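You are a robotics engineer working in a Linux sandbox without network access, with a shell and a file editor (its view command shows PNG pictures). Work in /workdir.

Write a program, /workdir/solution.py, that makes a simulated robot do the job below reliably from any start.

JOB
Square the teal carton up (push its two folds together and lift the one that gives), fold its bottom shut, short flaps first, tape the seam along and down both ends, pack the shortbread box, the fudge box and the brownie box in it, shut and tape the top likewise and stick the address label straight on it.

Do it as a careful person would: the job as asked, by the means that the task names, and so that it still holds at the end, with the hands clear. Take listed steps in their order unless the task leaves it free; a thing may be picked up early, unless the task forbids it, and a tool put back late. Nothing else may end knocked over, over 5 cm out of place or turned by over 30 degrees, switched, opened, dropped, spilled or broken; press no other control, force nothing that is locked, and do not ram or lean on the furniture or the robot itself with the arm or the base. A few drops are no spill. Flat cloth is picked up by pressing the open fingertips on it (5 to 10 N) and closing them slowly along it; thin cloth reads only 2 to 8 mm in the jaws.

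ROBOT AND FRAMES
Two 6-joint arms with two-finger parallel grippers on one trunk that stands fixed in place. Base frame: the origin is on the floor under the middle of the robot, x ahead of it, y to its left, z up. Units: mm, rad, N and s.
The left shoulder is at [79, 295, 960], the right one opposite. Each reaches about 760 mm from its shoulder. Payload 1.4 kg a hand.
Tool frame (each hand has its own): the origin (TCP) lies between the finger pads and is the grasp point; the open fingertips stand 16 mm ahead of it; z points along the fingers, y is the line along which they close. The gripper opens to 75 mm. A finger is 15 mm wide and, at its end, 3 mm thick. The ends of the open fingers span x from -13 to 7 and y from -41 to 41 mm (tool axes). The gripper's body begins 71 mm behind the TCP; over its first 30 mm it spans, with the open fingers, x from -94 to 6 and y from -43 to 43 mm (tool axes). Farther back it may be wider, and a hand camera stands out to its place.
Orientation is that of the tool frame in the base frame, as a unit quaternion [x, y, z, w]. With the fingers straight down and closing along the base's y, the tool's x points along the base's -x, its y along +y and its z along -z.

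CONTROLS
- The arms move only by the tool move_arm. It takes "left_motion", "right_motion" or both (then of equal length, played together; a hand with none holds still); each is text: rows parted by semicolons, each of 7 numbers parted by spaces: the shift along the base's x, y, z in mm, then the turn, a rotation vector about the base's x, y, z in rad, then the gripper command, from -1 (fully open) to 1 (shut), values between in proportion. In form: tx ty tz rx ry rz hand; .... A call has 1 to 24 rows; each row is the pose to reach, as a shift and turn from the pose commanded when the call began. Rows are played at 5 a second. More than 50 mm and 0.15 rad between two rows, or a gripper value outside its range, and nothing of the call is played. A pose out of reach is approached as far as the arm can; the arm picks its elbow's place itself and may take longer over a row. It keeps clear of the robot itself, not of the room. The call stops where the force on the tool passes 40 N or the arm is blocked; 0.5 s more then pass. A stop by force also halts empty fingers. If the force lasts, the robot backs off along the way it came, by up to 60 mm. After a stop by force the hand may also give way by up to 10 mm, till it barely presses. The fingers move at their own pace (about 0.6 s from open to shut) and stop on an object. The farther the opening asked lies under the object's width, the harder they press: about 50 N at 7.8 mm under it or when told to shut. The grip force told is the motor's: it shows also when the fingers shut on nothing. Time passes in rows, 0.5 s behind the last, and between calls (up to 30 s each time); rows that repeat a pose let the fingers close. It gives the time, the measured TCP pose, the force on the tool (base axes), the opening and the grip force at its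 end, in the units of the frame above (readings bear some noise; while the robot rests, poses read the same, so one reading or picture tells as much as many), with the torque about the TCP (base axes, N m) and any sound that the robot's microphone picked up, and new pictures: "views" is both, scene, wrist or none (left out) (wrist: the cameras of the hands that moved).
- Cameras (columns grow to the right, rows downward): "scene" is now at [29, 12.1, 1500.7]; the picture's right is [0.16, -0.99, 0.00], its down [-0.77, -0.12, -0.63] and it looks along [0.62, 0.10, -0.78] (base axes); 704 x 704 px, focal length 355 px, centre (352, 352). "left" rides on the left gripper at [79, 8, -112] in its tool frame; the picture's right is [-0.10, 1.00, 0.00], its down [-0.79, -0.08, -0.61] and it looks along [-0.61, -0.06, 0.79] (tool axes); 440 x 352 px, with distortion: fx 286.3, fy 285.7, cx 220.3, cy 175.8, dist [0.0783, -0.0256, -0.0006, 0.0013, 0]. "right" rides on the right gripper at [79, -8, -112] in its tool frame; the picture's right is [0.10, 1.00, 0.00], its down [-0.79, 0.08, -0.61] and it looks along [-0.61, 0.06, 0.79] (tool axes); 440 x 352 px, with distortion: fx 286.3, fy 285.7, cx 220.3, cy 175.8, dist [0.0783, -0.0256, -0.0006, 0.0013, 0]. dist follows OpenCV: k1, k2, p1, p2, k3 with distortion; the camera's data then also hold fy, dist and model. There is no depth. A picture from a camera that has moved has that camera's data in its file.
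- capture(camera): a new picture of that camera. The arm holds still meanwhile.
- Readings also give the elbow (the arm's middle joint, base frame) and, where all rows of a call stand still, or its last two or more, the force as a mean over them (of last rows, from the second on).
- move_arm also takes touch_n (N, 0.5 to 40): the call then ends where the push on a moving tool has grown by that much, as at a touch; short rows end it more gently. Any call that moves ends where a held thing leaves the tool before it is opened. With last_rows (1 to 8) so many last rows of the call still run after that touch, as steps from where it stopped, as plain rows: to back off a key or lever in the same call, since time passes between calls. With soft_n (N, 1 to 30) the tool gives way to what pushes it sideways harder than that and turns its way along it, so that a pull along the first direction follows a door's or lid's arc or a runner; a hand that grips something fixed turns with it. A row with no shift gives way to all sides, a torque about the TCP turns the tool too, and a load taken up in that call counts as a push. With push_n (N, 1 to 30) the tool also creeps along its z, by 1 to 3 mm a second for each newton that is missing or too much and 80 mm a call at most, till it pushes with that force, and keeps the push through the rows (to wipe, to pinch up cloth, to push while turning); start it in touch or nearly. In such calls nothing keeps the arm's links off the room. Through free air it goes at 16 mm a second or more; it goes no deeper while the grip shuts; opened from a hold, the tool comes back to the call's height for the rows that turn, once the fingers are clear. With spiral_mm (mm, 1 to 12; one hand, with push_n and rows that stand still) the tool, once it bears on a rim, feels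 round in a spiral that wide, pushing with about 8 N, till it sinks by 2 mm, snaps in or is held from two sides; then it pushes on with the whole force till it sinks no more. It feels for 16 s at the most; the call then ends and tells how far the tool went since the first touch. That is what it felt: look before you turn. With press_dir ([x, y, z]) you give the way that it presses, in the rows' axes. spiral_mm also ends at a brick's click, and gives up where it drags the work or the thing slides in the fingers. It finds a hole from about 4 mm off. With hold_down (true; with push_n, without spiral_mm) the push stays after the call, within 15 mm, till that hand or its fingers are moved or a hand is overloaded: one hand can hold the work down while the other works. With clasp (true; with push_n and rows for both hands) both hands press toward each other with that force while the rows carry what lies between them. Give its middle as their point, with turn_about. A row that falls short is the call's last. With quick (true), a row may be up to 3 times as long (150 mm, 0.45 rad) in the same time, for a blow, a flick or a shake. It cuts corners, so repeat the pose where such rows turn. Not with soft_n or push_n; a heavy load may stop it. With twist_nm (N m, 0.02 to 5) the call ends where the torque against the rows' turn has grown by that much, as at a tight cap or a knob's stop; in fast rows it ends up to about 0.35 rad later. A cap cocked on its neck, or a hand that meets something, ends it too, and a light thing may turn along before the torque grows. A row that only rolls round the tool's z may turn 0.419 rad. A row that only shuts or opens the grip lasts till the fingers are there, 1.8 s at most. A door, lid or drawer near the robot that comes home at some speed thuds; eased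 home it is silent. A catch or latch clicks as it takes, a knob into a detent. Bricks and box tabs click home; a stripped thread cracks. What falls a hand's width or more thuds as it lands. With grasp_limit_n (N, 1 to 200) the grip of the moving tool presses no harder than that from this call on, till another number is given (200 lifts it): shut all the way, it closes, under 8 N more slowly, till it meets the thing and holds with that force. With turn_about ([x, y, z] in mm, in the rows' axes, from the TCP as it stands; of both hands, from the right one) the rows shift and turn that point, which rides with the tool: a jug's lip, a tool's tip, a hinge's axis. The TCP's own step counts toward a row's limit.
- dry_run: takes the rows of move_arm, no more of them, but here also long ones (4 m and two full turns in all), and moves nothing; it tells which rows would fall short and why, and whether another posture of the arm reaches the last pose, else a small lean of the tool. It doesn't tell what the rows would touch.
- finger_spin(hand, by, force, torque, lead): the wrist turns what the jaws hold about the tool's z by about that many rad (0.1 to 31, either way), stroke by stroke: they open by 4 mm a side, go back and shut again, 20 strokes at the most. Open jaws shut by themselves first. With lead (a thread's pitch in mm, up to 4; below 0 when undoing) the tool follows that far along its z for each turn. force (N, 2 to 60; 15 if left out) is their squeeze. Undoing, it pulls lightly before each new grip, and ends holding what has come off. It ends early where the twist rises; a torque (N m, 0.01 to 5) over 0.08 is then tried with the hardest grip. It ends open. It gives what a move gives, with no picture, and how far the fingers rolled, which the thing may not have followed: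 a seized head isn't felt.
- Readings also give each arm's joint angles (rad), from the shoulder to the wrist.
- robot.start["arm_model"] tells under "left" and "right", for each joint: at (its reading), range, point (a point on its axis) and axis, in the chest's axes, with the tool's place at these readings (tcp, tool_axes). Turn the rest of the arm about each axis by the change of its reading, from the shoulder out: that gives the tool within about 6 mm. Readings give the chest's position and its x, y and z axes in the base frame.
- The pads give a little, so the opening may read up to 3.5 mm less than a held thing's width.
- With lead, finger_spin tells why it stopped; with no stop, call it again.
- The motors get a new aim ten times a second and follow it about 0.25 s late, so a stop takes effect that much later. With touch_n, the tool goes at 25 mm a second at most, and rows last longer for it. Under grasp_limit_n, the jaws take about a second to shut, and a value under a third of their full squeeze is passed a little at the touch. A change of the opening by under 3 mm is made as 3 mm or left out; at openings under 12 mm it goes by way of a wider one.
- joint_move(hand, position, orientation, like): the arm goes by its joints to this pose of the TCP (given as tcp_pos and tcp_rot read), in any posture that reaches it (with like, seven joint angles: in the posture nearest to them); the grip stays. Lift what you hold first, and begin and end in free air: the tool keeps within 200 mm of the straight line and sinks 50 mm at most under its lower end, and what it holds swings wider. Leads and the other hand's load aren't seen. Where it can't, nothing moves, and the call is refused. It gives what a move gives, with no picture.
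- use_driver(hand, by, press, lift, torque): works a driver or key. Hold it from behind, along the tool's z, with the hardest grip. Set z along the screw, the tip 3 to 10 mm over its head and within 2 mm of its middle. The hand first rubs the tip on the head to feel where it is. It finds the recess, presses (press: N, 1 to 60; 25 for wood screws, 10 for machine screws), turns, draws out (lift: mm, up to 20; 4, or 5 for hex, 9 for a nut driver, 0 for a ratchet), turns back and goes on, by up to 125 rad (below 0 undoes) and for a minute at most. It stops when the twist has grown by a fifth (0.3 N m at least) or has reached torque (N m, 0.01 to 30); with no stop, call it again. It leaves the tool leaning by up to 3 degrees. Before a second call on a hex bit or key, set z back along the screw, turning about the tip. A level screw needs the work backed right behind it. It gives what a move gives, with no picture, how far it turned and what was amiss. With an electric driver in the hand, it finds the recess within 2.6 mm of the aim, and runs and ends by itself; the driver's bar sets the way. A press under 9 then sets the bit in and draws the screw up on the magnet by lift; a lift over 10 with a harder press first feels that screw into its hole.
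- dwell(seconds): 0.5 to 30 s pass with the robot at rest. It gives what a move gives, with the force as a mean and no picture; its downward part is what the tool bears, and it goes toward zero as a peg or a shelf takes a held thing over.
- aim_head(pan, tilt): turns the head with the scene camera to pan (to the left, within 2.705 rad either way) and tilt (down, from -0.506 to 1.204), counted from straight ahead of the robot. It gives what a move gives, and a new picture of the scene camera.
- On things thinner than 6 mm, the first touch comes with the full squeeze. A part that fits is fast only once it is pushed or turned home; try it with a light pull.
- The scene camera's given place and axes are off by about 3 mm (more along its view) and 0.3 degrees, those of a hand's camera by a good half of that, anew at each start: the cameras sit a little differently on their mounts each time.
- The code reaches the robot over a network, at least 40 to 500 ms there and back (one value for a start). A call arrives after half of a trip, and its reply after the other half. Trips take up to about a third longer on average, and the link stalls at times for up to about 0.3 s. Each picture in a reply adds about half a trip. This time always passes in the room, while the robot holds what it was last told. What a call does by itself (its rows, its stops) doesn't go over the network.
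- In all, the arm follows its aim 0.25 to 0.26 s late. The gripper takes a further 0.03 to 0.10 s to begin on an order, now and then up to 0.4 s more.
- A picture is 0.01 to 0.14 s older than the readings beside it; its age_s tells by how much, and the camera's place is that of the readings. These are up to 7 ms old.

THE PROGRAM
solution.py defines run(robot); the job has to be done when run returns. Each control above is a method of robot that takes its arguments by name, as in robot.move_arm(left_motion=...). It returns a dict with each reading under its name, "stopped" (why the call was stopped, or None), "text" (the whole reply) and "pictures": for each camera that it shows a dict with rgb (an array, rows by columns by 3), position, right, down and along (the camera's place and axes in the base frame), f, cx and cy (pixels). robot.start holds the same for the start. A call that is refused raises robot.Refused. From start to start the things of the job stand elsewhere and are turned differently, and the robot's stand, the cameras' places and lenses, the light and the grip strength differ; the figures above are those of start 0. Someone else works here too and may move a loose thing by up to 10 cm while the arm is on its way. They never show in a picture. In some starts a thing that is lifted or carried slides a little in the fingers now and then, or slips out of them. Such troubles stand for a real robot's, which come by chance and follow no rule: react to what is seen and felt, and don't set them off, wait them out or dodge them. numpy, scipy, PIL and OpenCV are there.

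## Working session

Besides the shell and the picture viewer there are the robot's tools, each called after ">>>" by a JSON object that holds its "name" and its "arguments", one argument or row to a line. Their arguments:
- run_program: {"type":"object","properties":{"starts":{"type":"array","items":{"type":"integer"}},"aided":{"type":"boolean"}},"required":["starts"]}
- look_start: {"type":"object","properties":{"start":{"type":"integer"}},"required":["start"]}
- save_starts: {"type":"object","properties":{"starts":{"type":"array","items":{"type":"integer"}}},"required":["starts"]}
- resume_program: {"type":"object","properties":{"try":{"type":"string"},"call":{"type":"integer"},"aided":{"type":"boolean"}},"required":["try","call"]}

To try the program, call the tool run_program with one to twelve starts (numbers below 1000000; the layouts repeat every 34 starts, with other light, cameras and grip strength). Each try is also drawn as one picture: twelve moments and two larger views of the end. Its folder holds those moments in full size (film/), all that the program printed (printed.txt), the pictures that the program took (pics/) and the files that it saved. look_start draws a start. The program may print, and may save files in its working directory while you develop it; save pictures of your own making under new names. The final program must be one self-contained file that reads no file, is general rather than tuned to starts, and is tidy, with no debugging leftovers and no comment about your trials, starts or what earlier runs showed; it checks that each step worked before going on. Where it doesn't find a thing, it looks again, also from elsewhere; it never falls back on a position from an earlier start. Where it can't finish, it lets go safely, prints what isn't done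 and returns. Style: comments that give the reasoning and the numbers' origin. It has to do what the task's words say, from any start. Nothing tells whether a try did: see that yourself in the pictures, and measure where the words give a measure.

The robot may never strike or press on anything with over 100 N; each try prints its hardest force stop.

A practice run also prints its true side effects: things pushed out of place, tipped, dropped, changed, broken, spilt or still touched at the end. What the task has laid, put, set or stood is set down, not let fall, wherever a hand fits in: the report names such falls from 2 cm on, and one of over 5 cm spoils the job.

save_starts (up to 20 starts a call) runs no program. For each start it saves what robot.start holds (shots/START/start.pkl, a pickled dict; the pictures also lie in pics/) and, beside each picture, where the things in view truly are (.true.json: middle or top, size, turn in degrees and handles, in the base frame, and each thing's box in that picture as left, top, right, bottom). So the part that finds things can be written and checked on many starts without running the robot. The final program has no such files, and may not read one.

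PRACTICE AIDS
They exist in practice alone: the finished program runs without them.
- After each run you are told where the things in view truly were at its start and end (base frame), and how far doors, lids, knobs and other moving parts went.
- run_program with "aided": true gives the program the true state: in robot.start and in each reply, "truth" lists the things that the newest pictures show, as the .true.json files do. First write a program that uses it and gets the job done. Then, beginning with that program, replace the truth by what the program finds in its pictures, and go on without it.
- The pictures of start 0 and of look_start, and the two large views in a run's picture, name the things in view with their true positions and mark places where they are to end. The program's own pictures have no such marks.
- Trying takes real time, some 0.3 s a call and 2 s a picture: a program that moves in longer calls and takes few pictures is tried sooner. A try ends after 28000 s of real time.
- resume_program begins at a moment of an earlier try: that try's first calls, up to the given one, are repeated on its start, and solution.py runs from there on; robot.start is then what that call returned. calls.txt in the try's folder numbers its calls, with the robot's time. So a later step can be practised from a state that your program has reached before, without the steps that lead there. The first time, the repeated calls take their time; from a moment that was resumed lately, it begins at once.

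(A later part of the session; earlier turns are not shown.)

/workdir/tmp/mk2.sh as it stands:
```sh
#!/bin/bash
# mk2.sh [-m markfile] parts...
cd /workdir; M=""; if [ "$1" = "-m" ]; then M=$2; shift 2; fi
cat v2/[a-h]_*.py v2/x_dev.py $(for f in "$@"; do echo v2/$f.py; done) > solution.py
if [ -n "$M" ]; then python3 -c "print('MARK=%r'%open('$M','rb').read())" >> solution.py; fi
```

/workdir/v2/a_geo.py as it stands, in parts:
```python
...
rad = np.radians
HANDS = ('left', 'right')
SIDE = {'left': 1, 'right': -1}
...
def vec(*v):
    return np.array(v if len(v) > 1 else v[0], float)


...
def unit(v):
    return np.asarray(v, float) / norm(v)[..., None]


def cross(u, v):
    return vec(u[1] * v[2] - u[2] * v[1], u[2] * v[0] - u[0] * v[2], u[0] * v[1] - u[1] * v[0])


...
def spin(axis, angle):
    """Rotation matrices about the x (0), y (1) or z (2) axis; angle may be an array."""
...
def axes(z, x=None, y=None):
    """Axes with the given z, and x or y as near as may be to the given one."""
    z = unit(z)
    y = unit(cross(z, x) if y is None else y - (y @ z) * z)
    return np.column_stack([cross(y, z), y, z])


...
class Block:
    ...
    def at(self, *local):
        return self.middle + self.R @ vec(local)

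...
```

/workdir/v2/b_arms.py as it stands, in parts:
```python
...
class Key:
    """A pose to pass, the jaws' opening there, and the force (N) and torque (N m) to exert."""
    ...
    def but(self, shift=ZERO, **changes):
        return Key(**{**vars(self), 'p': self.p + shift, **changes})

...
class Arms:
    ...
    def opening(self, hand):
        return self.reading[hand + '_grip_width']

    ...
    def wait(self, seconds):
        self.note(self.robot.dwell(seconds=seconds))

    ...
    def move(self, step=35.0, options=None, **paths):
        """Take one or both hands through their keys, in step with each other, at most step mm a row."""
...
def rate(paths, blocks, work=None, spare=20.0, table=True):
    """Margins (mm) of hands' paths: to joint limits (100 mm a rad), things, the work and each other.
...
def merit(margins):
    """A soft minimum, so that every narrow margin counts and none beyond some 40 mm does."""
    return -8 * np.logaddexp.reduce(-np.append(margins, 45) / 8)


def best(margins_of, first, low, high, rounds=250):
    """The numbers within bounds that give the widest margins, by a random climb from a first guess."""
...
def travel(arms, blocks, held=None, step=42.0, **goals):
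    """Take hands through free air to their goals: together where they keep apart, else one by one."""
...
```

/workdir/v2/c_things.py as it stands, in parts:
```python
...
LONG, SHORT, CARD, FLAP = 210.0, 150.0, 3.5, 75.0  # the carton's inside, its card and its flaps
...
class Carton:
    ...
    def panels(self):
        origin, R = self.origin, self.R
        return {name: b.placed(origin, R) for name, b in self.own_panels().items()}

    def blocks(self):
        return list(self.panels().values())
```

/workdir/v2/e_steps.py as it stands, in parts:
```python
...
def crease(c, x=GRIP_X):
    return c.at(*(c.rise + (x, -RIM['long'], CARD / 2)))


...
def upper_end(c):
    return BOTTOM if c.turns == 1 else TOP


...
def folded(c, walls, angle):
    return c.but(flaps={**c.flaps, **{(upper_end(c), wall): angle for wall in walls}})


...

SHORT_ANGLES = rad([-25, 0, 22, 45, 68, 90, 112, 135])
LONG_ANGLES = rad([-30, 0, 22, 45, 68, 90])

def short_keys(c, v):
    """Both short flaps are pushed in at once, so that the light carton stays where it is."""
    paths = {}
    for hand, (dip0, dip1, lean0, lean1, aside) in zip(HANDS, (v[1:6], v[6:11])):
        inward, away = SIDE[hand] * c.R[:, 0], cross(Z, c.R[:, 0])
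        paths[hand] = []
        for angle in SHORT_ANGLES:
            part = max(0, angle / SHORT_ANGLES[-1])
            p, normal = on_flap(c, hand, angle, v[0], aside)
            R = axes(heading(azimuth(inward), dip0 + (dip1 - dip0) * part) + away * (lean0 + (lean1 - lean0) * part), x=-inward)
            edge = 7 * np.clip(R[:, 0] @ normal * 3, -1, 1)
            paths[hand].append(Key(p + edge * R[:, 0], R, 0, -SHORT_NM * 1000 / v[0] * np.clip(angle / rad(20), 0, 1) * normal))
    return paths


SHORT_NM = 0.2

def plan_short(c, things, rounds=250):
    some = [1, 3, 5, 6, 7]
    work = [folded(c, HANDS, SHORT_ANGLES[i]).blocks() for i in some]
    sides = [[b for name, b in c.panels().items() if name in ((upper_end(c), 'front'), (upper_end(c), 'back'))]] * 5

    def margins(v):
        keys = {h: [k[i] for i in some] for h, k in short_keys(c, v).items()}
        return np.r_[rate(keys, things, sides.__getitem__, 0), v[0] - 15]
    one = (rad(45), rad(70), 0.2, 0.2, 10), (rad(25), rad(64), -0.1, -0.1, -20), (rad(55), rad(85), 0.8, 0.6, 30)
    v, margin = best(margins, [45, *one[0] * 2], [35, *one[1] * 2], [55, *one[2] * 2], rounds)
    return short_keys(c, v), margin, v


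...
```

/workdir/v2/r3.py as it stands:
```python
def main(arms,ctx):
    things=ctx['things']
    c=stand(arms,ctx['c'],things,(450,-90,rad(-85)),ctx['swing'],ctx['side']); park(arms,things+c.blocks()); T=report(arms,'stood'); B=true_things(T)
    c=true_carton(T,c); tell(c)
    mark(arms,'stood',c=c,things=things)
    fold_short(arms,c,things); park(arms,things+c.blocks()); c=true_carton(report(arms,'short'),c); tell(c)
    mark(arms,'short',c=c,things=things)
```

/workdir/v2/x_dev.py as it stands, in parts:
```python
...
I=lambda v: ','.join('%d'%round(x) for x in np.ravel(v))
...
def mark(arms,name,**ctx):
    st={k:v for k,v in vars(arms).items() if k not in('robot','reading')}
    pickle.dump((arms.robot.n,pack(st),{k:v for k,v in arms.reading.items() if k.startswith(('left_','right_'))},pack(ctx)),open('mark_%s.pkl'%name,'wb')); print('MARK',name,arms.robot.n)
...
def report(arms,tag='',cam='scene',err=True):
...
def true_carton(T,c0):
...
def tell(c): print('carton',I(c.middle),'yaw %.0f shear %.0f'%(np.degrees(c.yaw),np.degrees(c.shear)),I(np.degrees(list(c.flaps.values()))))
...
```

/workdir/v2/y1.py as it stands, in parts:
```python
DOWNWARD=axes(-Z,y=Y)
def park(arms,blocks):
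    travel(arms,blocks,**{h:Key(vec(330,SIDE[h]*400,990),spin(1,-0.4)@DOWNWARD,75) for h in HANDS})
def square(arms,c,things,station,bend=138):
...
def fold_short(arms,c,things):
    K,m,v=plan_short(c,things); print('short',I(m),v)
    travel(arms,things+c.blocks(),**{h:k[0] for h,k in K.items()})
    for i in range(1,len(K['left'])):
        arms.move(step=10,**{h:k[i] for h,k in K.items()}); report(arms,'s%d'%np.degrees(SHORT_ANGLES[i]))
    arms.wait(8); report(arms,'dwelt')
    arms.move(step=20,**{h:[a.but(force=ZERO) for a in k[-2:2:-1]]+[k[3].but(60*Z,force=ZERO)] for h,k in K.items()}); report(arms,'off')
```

>>> {"name": "resume_program", "arguments": {
  "try": "042_start24",
  "call": 45,
  "aided": true
}}

```text
start 24: the program ran to its end; ended at 141 s after 30 calls; force stops 0; side effects: none; picture: runs/043_start24/film.png
truly, at the start (base frame, mm): teal carton middle [475.0, -55.0, 742.0], turned -90.0 degrees; shortbread box middle [335.0, 226.0, 759.0], turned 105.0 degrees; teal carton inside top [430.0, -55.0, 818.0], turned -90.0 degrees; fudge box middle [483.0, 241.0, 756.0], turned 157.0 degrees; brownie box middle [641.0, -105.0, 758.0], turned -86.0 degrees; address label middle [593.0, 195.0, 815.0], turned -90.0 degrees; teal carton back bottom flap middle [386.0, -205.0, 751.0], turned to 0.0 degrees (shut 90.0, open 0.0); teal carton front bottom flap middle [386.0, -55.0, 742.0], turned to 0.0 degrees (shut 90.0, open 0.0); teal carton left bottom flap middle [390.0, -25.0, 748.0], turned to 0.0 degrees (shut 90.0, open 0.0); teal carton back wall middle [475.0, -205.0, 751.0], turned to 178.0 degrees (shut 90.0, open 0.0); swirl lollipop middle [448.0, 408.0, 779.0], turned -90.0 degrees; peppermint stick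 middle [401.0, 408.0, 772.0], turned 0.0 degrees; teal carton left wall middle [475.0, -25.0, 748.0], turned to 2.0 degrees (shut 90.0, open 0.0); teal carton back top flap middle [564.0, -205.0, 751.0], turned to 0.0 degrees (shut 90.0, open 0.0); green-dotted tree biscuit middle [555.0, 386.0, 783.0], turned 0.0 degrees; label feeder middle [631.0, 195.0, 777.0], turned -90.0 degrees
truly, at the end (base frame, mm): brownie box middle [643.0, -105.0, 758.0], turned -89.0 degrees; red tape gun middle [504.0, -428.0, 769.0], turned 5.0 degrees; teal carton back bottom flap middle [356.0, -78.0, 950.0], turned to -31.5 degrees (shut 90.0, open 0.0); teal carton back wall middle [367.0, -61.0, 866.0], turned to 126.7 degrees (shut 90.0, open 0.0); teal carton left bottom flap middle [526.0, -95.0, 951.0], turned to 1.4 degrees (shut 90.0, open 0.0); teal carton left wall middle [526.0, -96.0, 866.0], turned to 53.3 degrees (shut 90.0, open 0.0); teal carton back top flap middle [367.0, -61.0, 778.0], turned to -0.2 degrees (shut 90.0, open 0.0); teal carton left top flap middle [527.0, -97.0, 782.0], turned to -1.3 degrees (shut 90.0, open 0.0); teal carton front bottom flap middle [511.0, -9.0, 955.0], turned to 0.2 degrees (shut 90.0, open 0.0)
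truly, parts that move: teal carton back bottom flap turns from 90 (shut) to 0 (open) degrees: 0 at the start, -48.9 to 0 on the way, -31.5 at the end; teal carton front bottom flap turns from 90 (shut) to 0 (open) degrees: 0 at the start, -4.7 to 0.2 on the way, 0.2 at the end; teal carton left bottom flap turns from 90 (shut) to 0 (open) degrees: 0 at the start, 0 to 5.7 on the way, 1.4 at the end; teal carton back wall turns from 90 (shut) to 0 (open) degrees: 178 at the start, 45 to 178 on the way, 126.7 at the end; teal carton left wall turns from 90 (shut) to 0 (open) degrees: 2 at the start, 2 to 135 on the way, 53.3 at the end; teal carton back top flap turns from 90 (shut) to 0 (open) degrees: 0 at the start, -5.4 to 0 on the way, -0.2 at the end; teal carton right bottom flap turns from 90 (shut) to 0 (open) degrees: -0.1 at the start, -0.1 to 7.5 on the way, 1.3 at the end; teal carton left top flap turns from 90 (shut) to 0 (open) degrees: 0.3 at the start, -1.4 to 0.3 on the way, -1.3 at the end
95,93,83,71,62,58,60,66,52,15,15 939,934,961,988,1010,1024,1030,1025,1011,991,936
over L e-2,1,2 f0.9,-0.0,-2.0 R e-2,-1,-2 f0.7,0.4,0.7 # bbf=-34 lw=91 | 531,-83,903 y94 t89
down L e-2,1,2 f0.9,-0.0,-2.0 R e5,3,11 f0.9,0.9,-4.5 # bbf=-36 btf=-5 lw=88 | 541,-85,866 y94 t90
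stood L e-3,1,2 f1.0,-0.1,-1.9 R e-1,2,4 f0.8,-0.4,-2.0 # bbf=-31 lw=88 | 539,-85,866 y94 t90
carton 462,-88,866 yaw -86 shear 88 -32,0,0,0,0,0,0,0
MARK stood 53
short 58,100,157,47,83,49,107,157,42,95,26,23 [ 37.85   0.44   1.12   0.07   0.09   0.59   0.96   1.12   0.41   0.03 -18.43]
s0 L e0,1,-2 f0.2,-0.5,-0.0 R e-1,-1,-3 f-0.7,-0.3,1.5 # bbf=-31 lbf=1 lw=86 | 538,-86,866 y93 t90
s22 L e-7,-9,-4 f0.1,-1.4,-0.1 R e-11,13,-8 f-1.0,1.3,1.9 # bbf=-31 lbf=4 lw=52 rbf=3 | 495,-93,866 y118 t90
s45 L e-10,-1,-14 f0.2,-1.9,-1.5 R e-13,10,-8 f0.6,1.2,-1.8 # bbf=-31 fbf=-1 lbf=4 lw=40 rbf=2 | 495,-101,866 y119 t90
s68 L e-11,11,-18 f1.3,-3.5,-3.8 R e-6,1,-3 f0.8,1.8,-5.2 # bbf=-31 fbf=-3 lbf=5 lw=33 rbf=7 | 496,-103,866 y121 t90
s90 L e-9,18,-15 f1.5,-3.1,-6.0 R e-10,-6,-4 f1.2,0.9,-5.7 # bbf=-31 fbf=-3 lbf=4 lw=25 rbf=7 | 499,-107,866 y126 t90
s112 L e-6,21,1 f2.2,-2.9,-9.3 R e-5,-6,9 f1.8,0.1,-9.6 # bbf=-31 fbf=-3 lbf=4 lw=23 rbf=7 | 503,-110,866 y127 t90
s135 L e1,24,17 f2.5,-2.2,-12.6 R e-5,-19,-4 f0.4,-0.4,-3.9 # bbf=-31 fbf=-4 ftf=2 lbf=5 lw=17 rbf=7 | 506,-110,866 y127 t90
dwelt L e1,24,17 f2.5,-2.3,-12.6 R e-4,-20,-4 f0.4,-0.2,-4.2 # bbf=-31 fbf=-4 ftf=2 lbf=5 lw=17 rbf=7 | 506,-110,866 y127 t90
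off L e0,3,-4 f-0.3,-0.2,0.2 R e0,-2,-4 f-0.1,0.2,0.1 # bbf=-31 lw=50 | 506,-37,878 y143 t96
short L e1,-2,1 f0.0,0.4,-0.2 R e2,-3,-2 f-0.3,0.5,0.7 # bbf=-31 | 511,-9,866 y146 t90
carton 442,-39,866 yaw -65 shear 88 -32,0,0,0,0,0,0,0
MARK short 74
```

```bash
cd /workdir; python3 - <<'E'
s=open('v2/e_steps.py').read()
s=s.replace("SHORT_ANGLES = rad([-25, 0, 22, 45, 68, 90, 112, 135])","SHORT_ANGLES = rad([5, 30, 48, 66, 84, 102, 120, 135])")
s=s.replace("def short_keys(c, v):",'''def grip_key(c, name, angle, reach, aside, skew, side):
    """The fingers on both faces of a flap that is folded by angle, pointing at its crease."""
    flap = c.but(flaps={**c.flaps, name: angle}).panels()[name]
    across, along = flap.R[:, 0], flap.R[:, 1]
    R = axes(across * np.sin(skew) - along * np.cos(skew), x=across * side)
    return Key(flap.at(aside, reach - FLAP / 2, 0), R)


def bend_keys(c, wall, v, side):
    """A flap is bent by turning the hand that grips it: that puts no sideways force on the light carton."""
    aside, skew, end = v
    name = upper_end(c), wall
    keys = [grip_key(c, name, angle, 52, aside, skew, side) for angle in np.linspace(c.flaps[name], end, 4)]
    hinge = unit(cross(*[c.but(flaps={**c.flaps, name: a}).panels()[name].R[:, 1] for a in (0, 1)]))
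    rest = grip_key(c, name, 0.6 * end, 52, aside, skew, side)
    return ([keys[0].but(-55 * keys[0].R[:, 2], width=36), keys[0].but(width=36), keys[0]]
            + [k.but(force=-2.5 * Z, torque=SHORT_NM * hinge) for k in keys[1:]]
            + [rest, rest.but(width=36), rest.but(-55 * rest.R[:, 2], width=36)])


def plan_bend(c, wall, things, rounds=80):
    others = [b for name, b in c.panels().items() if name != (upper_end(c), wall)]
    plans = []
    for hand in HANDS:
        for side in (1, -1):
            def margins(v):
                keys = bend_keys(c, wall, v, side)
                return np.r_[rate({hand: [keys[i] for i in (0, 1, 4, 5)]}, things + others), (v[2] - rad(35)) * 80]
            v, margin = best(margins, [0, 0, rad(55)], [-30, -0.8, rad(42)], [30, 0.8, rad(60)], rounds)
            plans.append((merit(margin), hand, bend_keys(c, wall, v, side), margin, v))
    return max(plans, key=lambda plan: plan[0])[1:]


def short_keys(c, v):''')
s=s.replace("            part = max(0, angle / SHORT_ANGLES[-1])\n","            part = max(0, (angle - SHORT_ANGLES[1]) / (SHORT_ANGLES[-1] - SHORT_ANGLES[1]))\n")
s=s.replace("np.clip(angle / rad(20), 0, 1) * normal))\n    return paths\n\n\nSHORT_NM","min(1, 3 * part) * normal))\n    return paths\n\n\nSHORT_NM")
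s=s.replace("(rad(45), rad(70), 0.2, 0.2, 10), (rad(25), rad(64), -0.1, -0.1, -20), (rad(55), rad(85), 0.8, 0.6, 30)","(rad(55), rad(70), 0.2, 0.2, 0), (rad(40), rad(64), -0.1, -0.1, -5), (rad(75), rad(85), 0.8, 0.6, 5)")
open('v2/e_steps.py','w').write(s)
s=open('v2/y1.py').read()
s=s.replace("def park(arms,blocks):\n    travel(arms,blocks,**{h:Key(vec(330,SIDE[h]*400,990),spin(1,-0.4)@DOWNWARD,75) for h in HANDS})","def park(arms,blocks,hs=HANDS):\n    travel(arms,blocks,**{h:Key(vec(330,SIDE[h]*400,990),spin(1,-0.4)@DOWNWARD,75) for h in hs})")
s+='''def bend(arms,c,wall,things):
    h,K,m,v=plan_bend(c,wall,things); print('bend',wall,h,I(m),v)
    travel(arms,things+c.blocks(),**{h:K[0]}); arms.move(step=15,**{h:K[1:3]+K[2:3]*4}); print(arms.opening(h),end=' ')
    arms.move(step=12,**{h:K[3:6]}); report(arms,'bent'); arms.wait(4)
    arms.move(step=15,**{h:[K[6],K[7],K[7],K[8]]}); c=folded(c,[wall],0.6*v[2]); park(arms,things+c.blocks(),[h]); c=true_carton(report(arms,'off'),c)
    return c
'''
s=s.replace("""    for i in range(1,len(K['left'])):
        arms.move(step=10,**{h:k[i] for h,k in K.items()}); report(arms,'s%d'%np.degrees(SHORT_ANGLES[i]))
""","""    for i in range(1,len(K['left']),2):
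        arms.move(step=10,**{h:k[i:i+2] for h,k in K.items()}); report(arms,'s%d'%np.degrees(SHORT_ANGLES[i:i+2][-1]))
""")
open('v2/y1.py','w').write(s)
open('v2/r3.py','w').write('''def main(arms,ctx):
    things=ctx['things']; c=ctx['c']
    for w in HANDS: c=bend(arms,c,w,things)
    tell(c); mark(arms,'bent',c=c,things=things)
    fold_short(arms,c,things); park(arms,things+c.blocks()); c=true_carton(report(arms,'short'),c); tell(c)
    mark(arms,'short',c=c,things=things)
''')
E
tmp/mk2.sh -m runs/043_start24/mark_stood.pkl y1 r3; python3 tmp/fake2.py 24
```

```text
bend left right 36,21,220,107,19 [21.59 -0.56  0.85]
3.2 . bent . off bend right right 38,24,221,115,17 [-27.82   0.54   0.83]
3.2 . bent . off carton 462,-88,866 yaw -86 shear 88 -32,29,0,28,0,0,0,0
MARK bent 69
short 56,99,157,49,84,43,107,157,43,95,25,23 [38.07  0.72  1.12  0.08  0.06 -5.    0.74  1.12  0.42  0.02 -2.93]
. s48 . s84 . s119 . s135 . dwelt . off . short carton 462,-88,866 yaw -86 shear 88 -32,29,0,28,0,0,0,0
MARK short 84

sim 58 s, cpu 5 s
```

```bash
cd /workdir; ls; ls v2 tmp | head -100; wc -l v2/*.py; cat tmp/mk2.sh
```

```text
pics
runs
shots
solution.py
src
start0
tmp
v2
tmp:
a.png
alltruth.py
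col.py
col2.py
fake.py
fake2.py
fr.py
g1.py
guard.pkl
k1.py
kin0.py
last.sh
lay.py
lay2.py
layouts.pkl
lib2.py
m0.png
m1.png
m2.png
mark_bent.pkl
mark_grip.pkl
mark_gun.pkl
mark_held.pkl
mark_laid.pkl
mark_short.pkl
mark_sq.pkl
mark_stood.pkl
mk.sh
mk2.sh
mont.py
out.sh
pnp.pkl
pnp.py
pnp2.py
pnplib.py
s.png
sheet.py
t.py
vis.py
z.py

v2:
a_geo.py
b_arms.py
c_things.py
e_steps.py
r1.py
r2.py
r3.py
x_dev.py
y1.py
  195 v2/a_geo.py
  297 v2/b_arms.py
   74 v2/c_things.py
  303 v2/e_steps.py
    5 v2/r1.py
   17 v2/r2.py
    6 v2/r3.py
   83 v2/x_dev.py
   74 v2/y1.py
 1054 total
#!/bin/bash
# mk2.sh [-m markfile] parts...
cd /workdir; M=""; if [ "$1" = "-m" ]; then M=$2; shift 2; fi
cat v2/[a-h]_*.py v2/x_dev.py $(for f in "$@"; do echo v2/$f.py; done) > solution.py
if [ -n "$M" ]; then python3 -c "print('MARK=%r'%open('$M','rb').read())" >> solution.py; fi
```

```bash
cd /workdir; cat v2/a_geo.py v2/b_arms.py
```

```text
"""Make up, pack, tape and label the teal carton with two arms.

Units are mm, rad, N and s in the robot's base frame. A hand's pose is the
point midway between its fingertips together with its tool axes.
"""
import time

import cv2
import numpy as np
from scipy.optimize import least_squares
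from scipy.spatial.distance import cdist
from scipy.spatial.transform import Rotation

X, Y, Z = np.eye(3)
ZERO = np.zeros(3)
rad = np.radians
HANDS = ('left', 'right')
SIDE = {'left': 1, 'right': -1}
TABLE = 740.0  # height of the table top


class Trouble(Exception):
    """A step did not come out as it should."""


# ---------------------------------------------------------------- geometry

def vec(*v):
    return np.array(v if len(v) > 1 else v[0], float)


def norm(v):
    return np.linalg.norm(v, axis=-1)


def unit(v):
    return np.asarray(v, float) / norm(v)[..., None]


def cross(u, v):
    return vec(u[1] * v[2] - u[2] * v[1], u[2] * v[0] - u[0] * v[2], u[0] * v[1] - u[1] * v[0])


def wrap(angle, period=2 * np.pi):
    return (angle + period / 2) % period - period / 2


def spin(axis, angle):
    """Rotation matrices about the x (0), y (1) or z (2) axis; angle may be an array."""
    R = np.zeros(np.shape(angle) + (3, 3))
    i, j = (axis + 1) % 3, (axis + 2) % 3
    R[..., axis, axis] = 1
    R[..., i, i] = R[..., j, j] = np.cos(angle)
    R[..., j, i] = np.sin(angle)
    R[..., i, j] = -np.sin(angle)
    return R


def from_vector(v):
    return Rotation.from_rotvec(v).as_matrix()


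def to_vector(R):
    return Rotation.from_matrix(R).as_rotvec()


def axes(z, x=None, y=None):
    """Axes with the given z, and x or y as near as may be to the given one."""
    z = unit(z)
    y = unit(cross(z, x) if y is None else y - (y @ z) * z)
    return np.column_stack([cross(y, z), y, z])


def heading(azimuth, dip=0.0):
    return vec(np.cos(azimuth) * np.cos(dip), np.sin(azimuth) * np.cos(dip), -np.sin(dip))


def azimuth(v):
    return np.arctan2(v[1], v[0])


class Block:
    """A box in space: middle, axes (columns) and full size."""

    def __init__(self, middle, R, size):
        self.middle, self.R, self.size = vec(middle), R, vec(size)

    def distance(self, points):
        d = abs((points - self.middle) @ self.R) - self.size / 2
        return norm(np.maximum(d, 0)) + np.minimum(d.max(-1), 0)

    def at(self, *local):
        return self.middle + self.R @ vec(local)

    def corners(self):
        signs = vec([[i, j, k] for i in (-1, 1) for j in (-1, 1) for k in (-1, 1)])
        return self.middle + (signs * self.size / 2) @ self.R.T

    def placed(self, origin, R):
        return Block(origin + R @ self.middle, R @ self.R, self.size)


# -------------------------------------------------------------- kinematics
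# Link lengths and ranges are those of robot.start["arm_model"]. The six angles
# used here are shoulder yaw, shoulder pitch, elbow, wrist pitch, wrist yaw, roll.

RANGE = vec([[-2.58, 3.01], [-1.535, 2.059], [0.035, 3.054], [-1.535, 1.535], [-1.535, 1.535], [-2.059, 2.059]])
UPPER, FORE = 264.0, np.hypot(245, 60)
TOOL = vec([[0, 0, 1], [0, 1, 0], [-1, 0, 0]])  # tool axes in the last link's
TIP = vec(44, 0, 182.3)  # fingertips from the wrist, in tool axes
AHEAD = 16.0  # fingertips ahead of the TCP


def shoulder(hand):
    return vec(60, 300 * SIDE[hand], 960)


def links(hand, q):
    """Origin and axes of the upper arm, forearm, pitch link and tool for joint angles q."""
    q = np.asarray(q)
    R = spin(2, q[..., 0])
    top = shoulder(hand) + 20 * R[..., 0]
    R1 = R @ spin(1, q[..., 1])
    elbow = top + UPPER * R1[..., 2]
    R2 = R1 @ spin(1, q[..., 2] - np.pi / 2)
    pitch = elbow + R2 @ vec(245, 0, 60)
    R3 = R2 @ spin(1, q[..., 3])
    wrist = pitch + 74 * R3[..., 0]
    T = R3 @ spin(2, q[..., 4]) @ spin(0, q[..., 5]) @ TOOL
    return (top, R1), (elbow, R2), (pitch, R3), (wrist + T @ TIP, T)


def forward(hand, q):
    return links(hand, q)[3]


def inverse(hand, p, R):
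    """Joint angles for poses, and how far (rad) each pose keeps from the nearest limit."""
    w = p - R @ TIP - shoulder(hand)
    yaw = np.arctan2(w[..., 1], w[..., 0])
    M = spin(2, -yaw) @ R
    wrist_yaw = np.arcsin(np.clip(M[..., 1, 2], -1, 1))
    pitch = np.arctan2(-M[..., 2, 2], M[..., 0, 2])
    out = np.hypot(w[..., 0], w[..., 1]) - 20 - 74 * np.cos(pitch)
    up = w[..., 2] + 74 * np.sin(pitch)
    d = np.maximum(np.hypot(out, up), 1)
    lift = np.arctan2(out, up) - np.arccos(np.clip((UPPER ** 2 + d * d - FORE ** 2) / (2 * UPPER * d), -1, 1))
    slope = np.arctan2(UPPER * np.cos(lift) - up, out - UPPER * np.sin(lift)) + np.arctan2(60, 245)
    M = spin(2, -wrist_yaw) @ spin(1, -pitch) @ M
    roll = np.arctan2(M[..., 2, 1], M[..., 1, 1])
    q = np.stack([yaw, lift, wrap(slope - lift) + np.pi / 2, wrap(pitch - slope), wrist_yaw, roll], -1)
    room = np.minimum(q - RANGE[:, 0], RANGE[:, 1] - q).min(-1)
    return q, np.minimum(room, (UPPER + FORE - 2 - d) / 60)


def jacobian(hand, q):
    """Fingertip motion (m, rad) for each radian of each joint."""
    (top, R1), (elbow, _), (pitch, R3), (tip, T) = links(hand, q)
    wrist = tip - T @ TIP
    axis = np.stack([Z + 0 * tip] + [R1[..., 1]] * 3 + [R3[..., 2], T[..., 2]], -2)
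    through = np.stack([shoulder(hand) + 0 * tip, top, elbow, pitch, wrist, wrist], -2)
    return np.concatenate([np.cross(axis, (tip[..., None, :] - through) / 1000), axis], -1)


def hand_shape():
    """Balls that cover the shut hand (tool axes, from the fingertips): x, y, z, radius, jaw."""
    balls = []
    # The finger is a wedge: upright on the camera's side, sloping on the other, thickening upward.
    for back, x0 in ((0, -8), (10, -15), (22, -25), (38, -40), (58, -62), (70, -92)):
        for x in np.linspace(x0, 6, 2 + int((6 - x0) / 25)):
            balls += [(x, s * (3 + back * 0.29), -back, 0, s) for s in (-1, 1)]
    balls += [(x, y, -86, 12, 0) for x in np.linspace(-87, -3, 6) for y in (-34, -12, 12, 34) if x in (-87, -3) or abs(y) > 30]
    balls += [(-44, 0, z, 32, 0) for z in (-120, -150, -182)]
    balls += [(x, 0, -132, 8, 0) for x in (0, 20, 40, 60)] + [(85, y, -134, 17, 0) for y in (-8, 8)]  # camera
    return vec(balls)


HAND_BALLS = hand_shape()
FORE_BALLS = vec([[245, 0, 60, 50], [185, 0, 60, 42], [125, 0, 55, 42], [65, 0, 40, 48], [0, 0, 10, 58]])
PITCH_BALLS = vec([[81, 0, 72, 33], [51, 0, 70, 32], [74, 0, 45, 32], [66, 0, 2, 33], [24, 0, 30, 33]])
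RADII = np.r_[HAND_BALLS[:, 3], FORE_BALLS[:, 3], PITCH_BALLS[:, 3]]
# How far each ball lies from the fingertips: the first centimetres are meant to touch the work.
BEHIND = np.r_[-HAND_BALLS[:, 2], np.full(10, 200.0)]


def arm_balls(hand, q, width):
    """Centres of the balls that cover hand, wrist and forearm, for rows of joint angles."""
    _, (elbow, R2), (pitch, R3), (tip, T) = links(hand, q)
    local = HAND_BALLS[:, :3] + np.multiply.outer(np.multiply.outer(width / 2, HAND_BALLS[:, 4]), Y)
    parts = (tip, T, local), (elbow, R2, FORE_BALLS[:, :3]), (pitch, R3, PITCH_BALLS[:, :3])
    return np.concatenate([p[:, None] + b @ R.transpose(0, 2, 1) for p, R, b in parts], 1)


def arm_gap(left, right):
    return min((cdist(a, b) - RADII - RADII[:, None]).min() for a, b in zip(left, right))


# ------------------------------------------------------------------ motion
# The joints are springs with dry friction. Both were measured from the readings:
# a row is commanded beyond its aim by the friction's lag and by the deflection
# that makes the wanted force, so forces need no sensor.

STIFFNESS = vec(80, 80, 80, 10, 10, 10)  # N m / rad
LAG = vec(4.5, 13, 10, 11, 9, 8) / 1000  # rad


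class Key:
    """A pose to pass, the jaws' opening there, and the force (N) and torque (N m) to exert."""

    def __init__(self, p, R, width=0.0, force=ZERO, torque=ZERO):
        self.p, self.R, self.width = vec(p), R, float(width)
        self.force, self.torque = vec(force), vec(torque)

    def but(self, shift=ZERO, **changes):
        return Key(**{**vars(self), 'p': self.p + shift, **changes})

    def towards(self, other, part):
        mix = {k: v + (getattr(other, k) - v) * part for k, v in vars(self).items() if k != 'R'}
        return Key(R=from_vector(to_vector(other.R @ self.R.T) * part) @ self.R, **mix)


def solve(hand, keys):
    """Joint angles at the keys, those to command for the keys' forces, and the room left to the limits."""
    q, room = inverse(hand, vec([k.p for k in keys]), vec([k.R for k in keys]))
    load = vec([np.concatenate([k.force, k.torque]) for k in keys])
    if not load.any():
        return q, q, room
    aim = q + (jacobian(hand, q) @ load[..., None])[..., 0] / STIFFNESS
    # The elbow must not be commanded through the stretched posture, at 0.24 rad.
    limit = np.minimum(np.minimum(aim - RANGE[:, 0], RANGE[:, 1] - aim).min(-1), aim[:, 2] - 0.35)
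    return q, aim, np.minimum(room, limit)


class Arms:
    """Both arms, moved in true poses: the readings are corrected by the joints' zero errors."""

    def __init__(self, robot):
        self.robot = robot
        self.reading = dict(robot.start)
        self.zero = {h: np.zeros(6) for h in HANDS}
        self.bias = {h: np.zeros(6) for h in HANDS}
        self.commanded, self.goal, self.drift = {}, {}, {}
        for hand in HANDS:
            self.restart(hand, self.opening(hand))

    def restart(self, hand, width):
        """Take the measured pose as the commanded one, as the robot does after a stop."""
        R = Rotation.from_quat(self.reading[hand + '_tcp_rot']).as_matrix()
        self.commanded[hand] = vec(self.reading[hand + '_tcp_pos']), R
        self.goal[hand] = Key(*self.pose(hand), width)
        self.drift[hand] = np.zeros(6)

    def note(self, reply):
        self.reading.update(reply)
        return reply

    def read_joints(self, hand):
        j, s = self.reading[hand + '_joint angles'], SIDE[hand]
        return vec(-s * j[0], j[1], j[3], j[4], s * (j[5] - np.pi / 2), -s * j[6])

    def joints(self, hand):
        return self.read_joints(hand) + self.zero[hand]

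    def pose(self, hand):
        return forward(hand, self.joints(hand))

    def opening(self, hand):
        return self.reading[hand + '_grip_width']

    def push(self, hand):
        """The force at the fingertips, from how far the joints are sprung; the wrist's tell it best."""
        q, aim, _ = solve(hand, [self.goal[hand]])
        torque = STIFFNESS * (aim[0] - self.joints(hand))
        doubt = STIFFNESS * LAG
        return np.linalg.lstsq(jacobian(hand, q[0])[:, :3] / doubt[:, None], torque / doubt, rcond=None)[0]

    def wait(self, seconds):
        self.note(self.robot.dwell(seconds=seconds))

    def rows(self, hand, keys):
        """TCP poses to command for the keys, and which way each joint's friction then acts."""
        q, aim, room = solve(hand, [self.goal[hand]] + keys)
        if room[1:].min() < min(room[0], 0) - 0.02:
            raise Trouble('a pose is out of the %s arm\'s reach' % hand)
        drift = [self.drift[hand]]
        for change in np.diff(q, axis=0):
            drift.append(np.clip(drift[-1] + change / 0.003, -1, 1))
        aim = aim[1:] - self.zero[hand] + self.bias[hand] + vec(drift[1:]) * LAG
        p, R = forward(hand, np.clip(aim, RANGE[:, 0] + 0.01, RANGE[:, 1] - 0.01))
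        return p - AHEAD * R[..., 2], R, drift[1:]

    def move(self, step=35.0, options=None, **paths):
        """Take one or both hands through their keys, in step with each other, at most step mm a row."""
        paths = {h: [p] if isinstance(p, Key) else list(p) for h, p in paths.items()}
        count = max(map(len, paths.values()))
        paths = {h: [self.goal[h]] + p + p[-1:] * (count - len(p)) for h, p in paths.items()}
        pieces = np.ones(count)
        for keys in paths.values():
            for i, (a, b) in enumerate(zip(keys, keys[1:])):
                pieces[i] = max(pieces[i], norm(b.p - a.p) / step, norm(to_vector(b.R @ a.R.T)) * 300 / step,
                                norm(b.force - a.force) / 2.5, abs(b.width - a.width) / 20)
        paths = {h: [a.towards(b, (j + 1) / n) for a, b, n in zip(keys, keys[1:], np.ceil(pieces - 1e-6))
                     for j in range(int(n))] for h, keys in paths.items()}
        rows = {h: list(zip(*self.rows(h, keys), keys)) for h, keys in paths.items()}
        self.keep_within_limits(rows)
        for first in range(0, len(next(iter(rows.values()))), 24):
            self.play({h: r[first:first + 24] for h, r in rows.items()}, options or {})

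    def keep_within_limits(self, rows):
        """Halve the rows that would pass move_arm's 50 mm or 0.15 rad."""
        i = 0
        while i < len(next(iter(rows.values()))):
            before = {h: r[i - 1][:2] if i else self.commanded[h] for h, r in rows.items()}
            steps = {h: (r[i][0] - before[h][0], to_vector(r[i][1] @ before[h][1].T)) for h, r in rows.items()}
            if all(norm(shift) < 49 and norm(turn) < 0.148 for shift, turn in steps.values()):
                i += 1
                continue
            for h, (shift, turn) in steps.items():
                rows[h].insert(i, (before[h][0] + shift / 2, from_vector(turn / 2) @ before[h][1]) + rows[h][i][2:])

    def play(self, rows, options):
        motion = {}
        for hand, part in rows.items():
            p0, R0 = self.commanded[hand]
            lines = [(*(p - p0), *to_vector(R @ R0.T), np.clip(1 - k.width / 37.5, -1, 1)) for p, R, _, k in part]
            motion[hand + '_motion'] = ';'.join(' '.join('%.4f' % v for v in line) for line in lines)
        reply = self.note(self.robot.move_arm(**motion, **options))
        why = reply['stopped'] or ' '.join(line for line in reply['text'].splitlines() if 'out of reach' in line)
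        for hand, part in rows.items():
            p, R, self.drift[hand], self.goal[hand] = part[-1]
            self.commanded[hand] = p, R
            if why:
                self.restart(hand, part[-1][3].width)
        if why:
            raise Trouble(why)

    def jaws(self, hand, width, **options):
        """Open or shut one hand where it is, and give the fingers time to arrive."""
        self.move(options=options, **{hand: [self.goal[hand].but(width=width)] * 3})

    def settle(self, *hands):
        """In free air, take out what the joints still miss of their goal."""
        for hand in hands:
            miss = solve(hand, [self.goal[hand]])[0][0] - self.joints(hand)
            self.bias[hand] = np.clip(self.bias[hand] + 0.7 * miss, -0.03, 0.03)


# ---------------------------------------------------------------- planning

# The robot's column, plate and shoulders, as large as dry_run shows it to take them, less 8 mm.
BODY = [Block((0, 0, 1200), np.eye(3), (110, 110, 700)), Block((0, 0, 849), np.eye(3), (340, 960, 30))] + [
    Block(shoulder(hand), np.eye(3), (120, 110, 200)) for hand in HANDS]


def clearance(balls, blocks, spare=0.0):
    """Least gap between the arm and the blocks, sparing the first mm of the fingers."""
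    keep = BEHIND >= spare
    return min([(b.distance(balls[..., keep, :]) - RADII[keep]).min() for b in blocks], default=99.0)


def rate(paths, blocks, work=None, spare=20.0, table=True):
    """Margins (mm) of hands' paths: to joint limits (100 mm a rad), things, the work and each other.

    work(i) gives the blocks that are being handled, as they stand at key i.
    """
    margins, aimed = [], []
    for hand, keys in paths.items():
        q, aim, room = solve(hand, keys)
        width = vec([k.width for k in keys])
        balls = arm_balls(hand, q, width)
        margins += [100 * room.min(), clearance(balls, blocks + BODY)]
        if table:
            margins.append((balls[..., 2] - RADII - TABLE)[:, BEHIND >= spare].min() + 10)
        if work:
            margins.append(min(clearance(b, work(i), spare) for i, b in enumerate(balls)) + 10)
        # The robot keeps its arms apart by their commanded poses, not by the true ones.
        aimed.append((balls, balls if aim is q else arm_balls(hand, aim, width)))
        # It takes an arm for blocked that stays some 120 mm behind its command.
        margins.append(125 - norm(aimed[-1][1] - balls)[:, 0].max())
    if len(aimed) == 2:
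        margins.append(min(arm_gap(a, b) for a, b in zip(*aimed)) - 15)
    return vec(margins)


def merit(margins):
    """A soft minimum, so that every narrow margin counts and none beyond some 40 mm does."""
    return -8 * np.logaddexp.reduce(-np.append(margins, 45) / 8)


def best(margins_of, first, low, high, rounds=250):
    """The numbers within bounds that give the widest margins, by a random climb from a first guess."""
    rng = np.random.default_rng(0)
    low, high = vec(low), vec(high)
    x = np.clip(vec(first), low, high)
    top = merit(margins_of(x))
    for i in range(rounds):
        if top > 33:
            break
        width = (high - low) * 0.35 * 0.15 ** (i / rounds) * (rng.random(len(x)) < max(0.4, 1.5 / len(x)))
        trial = np.clip(x + width * rng.standard_normal(len(x)), low, high)
        value = merit(margins_of(trial)) if width.any() else top
        if value > top:
            x, top = trial, value
    return x, margins_of(x)


def route(hand, start, goal, blocks, held=None, other=None):
    """Joint angles along a clear way from one key to another, or None.

    held are balls (tool axes: x, y, z, radius) of what the hand carries, other the balls of the other arm.
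    """
    (q0, q1), _, _ = solve(hand, [start, goal])
    radii = RADII if held is None else np.r_[RADII, held[:, 3]]

    def gaps(q):
        balls = arm_balls(hand, q, np.full(len(q), max(start.width, goal.width)))
        if held is not None:
            p, R = forward(hand, q)
            balls = np.concatenate([balls, p[:, None] + held[:, :3] @ R.transpose(0, 2, 1)], 1)
        d = [balls[..., 2] - TABLE] + [b.distance(balls) for b in blocks + BODY]
        if other is not None:
            d.append((cdist(balls.reshape(-1, 3), other) - RADII).min(1).reshape(len(q), -1) - 15)
        return (np.min(d, 0) - radii).min(1), balls

    def through(vias):
        stops = [q0] + vias + [q1]
        counts = [2 + int(abs((b - a) * (550, 550, 400, 300, 250, 200)).max() / 25) for a, b in zip(stops, stops[1:])]
        q = np.vstack([q0] + [np.linspace(a, b, n)[1:] for a, b, n in zip(stops, stops[1:], counts)])
        gap, balls = gaps(q)
        gone = np.r_[0, np.cumsum(norm(np.diff(balls, axis=0)).max(1))]
        # Near its two ends the way may be as narrow as they are.
        needed = np.minimum(30, np.minimum(gap[0] + 0.15 * gone, gap[-1] + 0.15 * (gone[-1] - gone)) - 3)
        return (gap - needed).min(), q, gone

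    def near(key, shift):
        q, room = inverse(hand, key.p + shift, key.R)
        return [q] if room > 0.03 else []

    rng = np.random.default_rng(1)
    tries = [[]] + [near(start, h * Z) + near(goal, h * Z) for h in (60, 130)]
    tries += [near(start, -h * start.R[:, 2]) + near(goal, -h * goal.R[:, 2]) for h in (50, 100)]
    found = None
    for i in range(160):
        if i < len(tries):
            vias = tries[i]
        else:
            ends = [near(k, rng.normal(0, 35, 3) + rng.uniform(0, 90) * Z - rng.uniform(0, 70) * k.R[:, 2]) for k in (start, goal)]
            middle = (q0 + q1) / 2 + rng.normal(0, 0.25, 6) - rng.uniform(0, 0.6) * vec(0, 1, 0, 0, 0, 0)
            middle = np.clip(middle, RANGE[:, 0] + 0.1, RANGE[:, 1] - 0.1)
            middle[2] = max(middle[2], 0.6)
            vias = ends[0] + [middle] * (rng.random() < 0.6) + ends[1]
        way = through(vias)
        if found is None or way[0] > found[0]:
            found = way
        if found[0] >= 0:
            break
    return found[1:] if found[0] > -12 else None


def travel(arms, blocks, held=None, step=42.0, **goals):
    """Take hands through free air to their goals: together where they keep apart, else one by one."""
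    held = held or {}

    def balls(hand, key):
        return arm_balls(hand, solve(hand, [key])[0], vec([key.width]))[0]

    def keys(hand, way, count=None):
        q, gone = way
        count = count or 1 + int(gone[-1] / step)
        parts = np.arange(1, count + 1) / count
        p, R = forward(hand, np.column_stack([np.interp(parts * gone[-1], gone, j) for j in q.T]))
        return [arms.goal[hand].towards(goals[hand], f).but(p=a, R=b) for f, a, b in zip(parts, p, R)]

    if len(goals) == 2:
        ways = {h: route(h, arms.goal[h], goals[h], blocks, held.get(h)) for h in HANDS}
        if all(ways.values()) and not held:
            count = 1 + int(max(w[1][-1] for w in ways.values()) / step)
            paths = {h: keys(h, ways[h], count) for h in HANDS}
            gap = [arm_gap(*([balls(h, paths[h][i])] for h in HANDS)) for i in range(count)]
            if min(gap) > min(40, gap[0] - 3, gap[-1] - 3):
                return arms.move(step=49, **paths)
    for order in (list(goals), list(goals)[::-1])[:len(goals)]:
        now, ways = dict(arms.goal), {}
        for hand in order:
            other = HANDS[hand == 'left']
            ways[hand] = route(hand, now[hand], goals[hand], blocks, held.get(hand), balls(other, now[other]))
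            now[hand] = goals[hand]
        if all(ways.values()) and (len(goals) == 1 or arm_gap([balls(order[0], goals[order[0]])], [balls(order[1], arms.goal[order[1]])]) > 15):
            for hand in order:
                arms.move(step=49, **{hand: keys(hand, ways[hand])})
            return None
    raise Trouble('no clear way for the arm')
```

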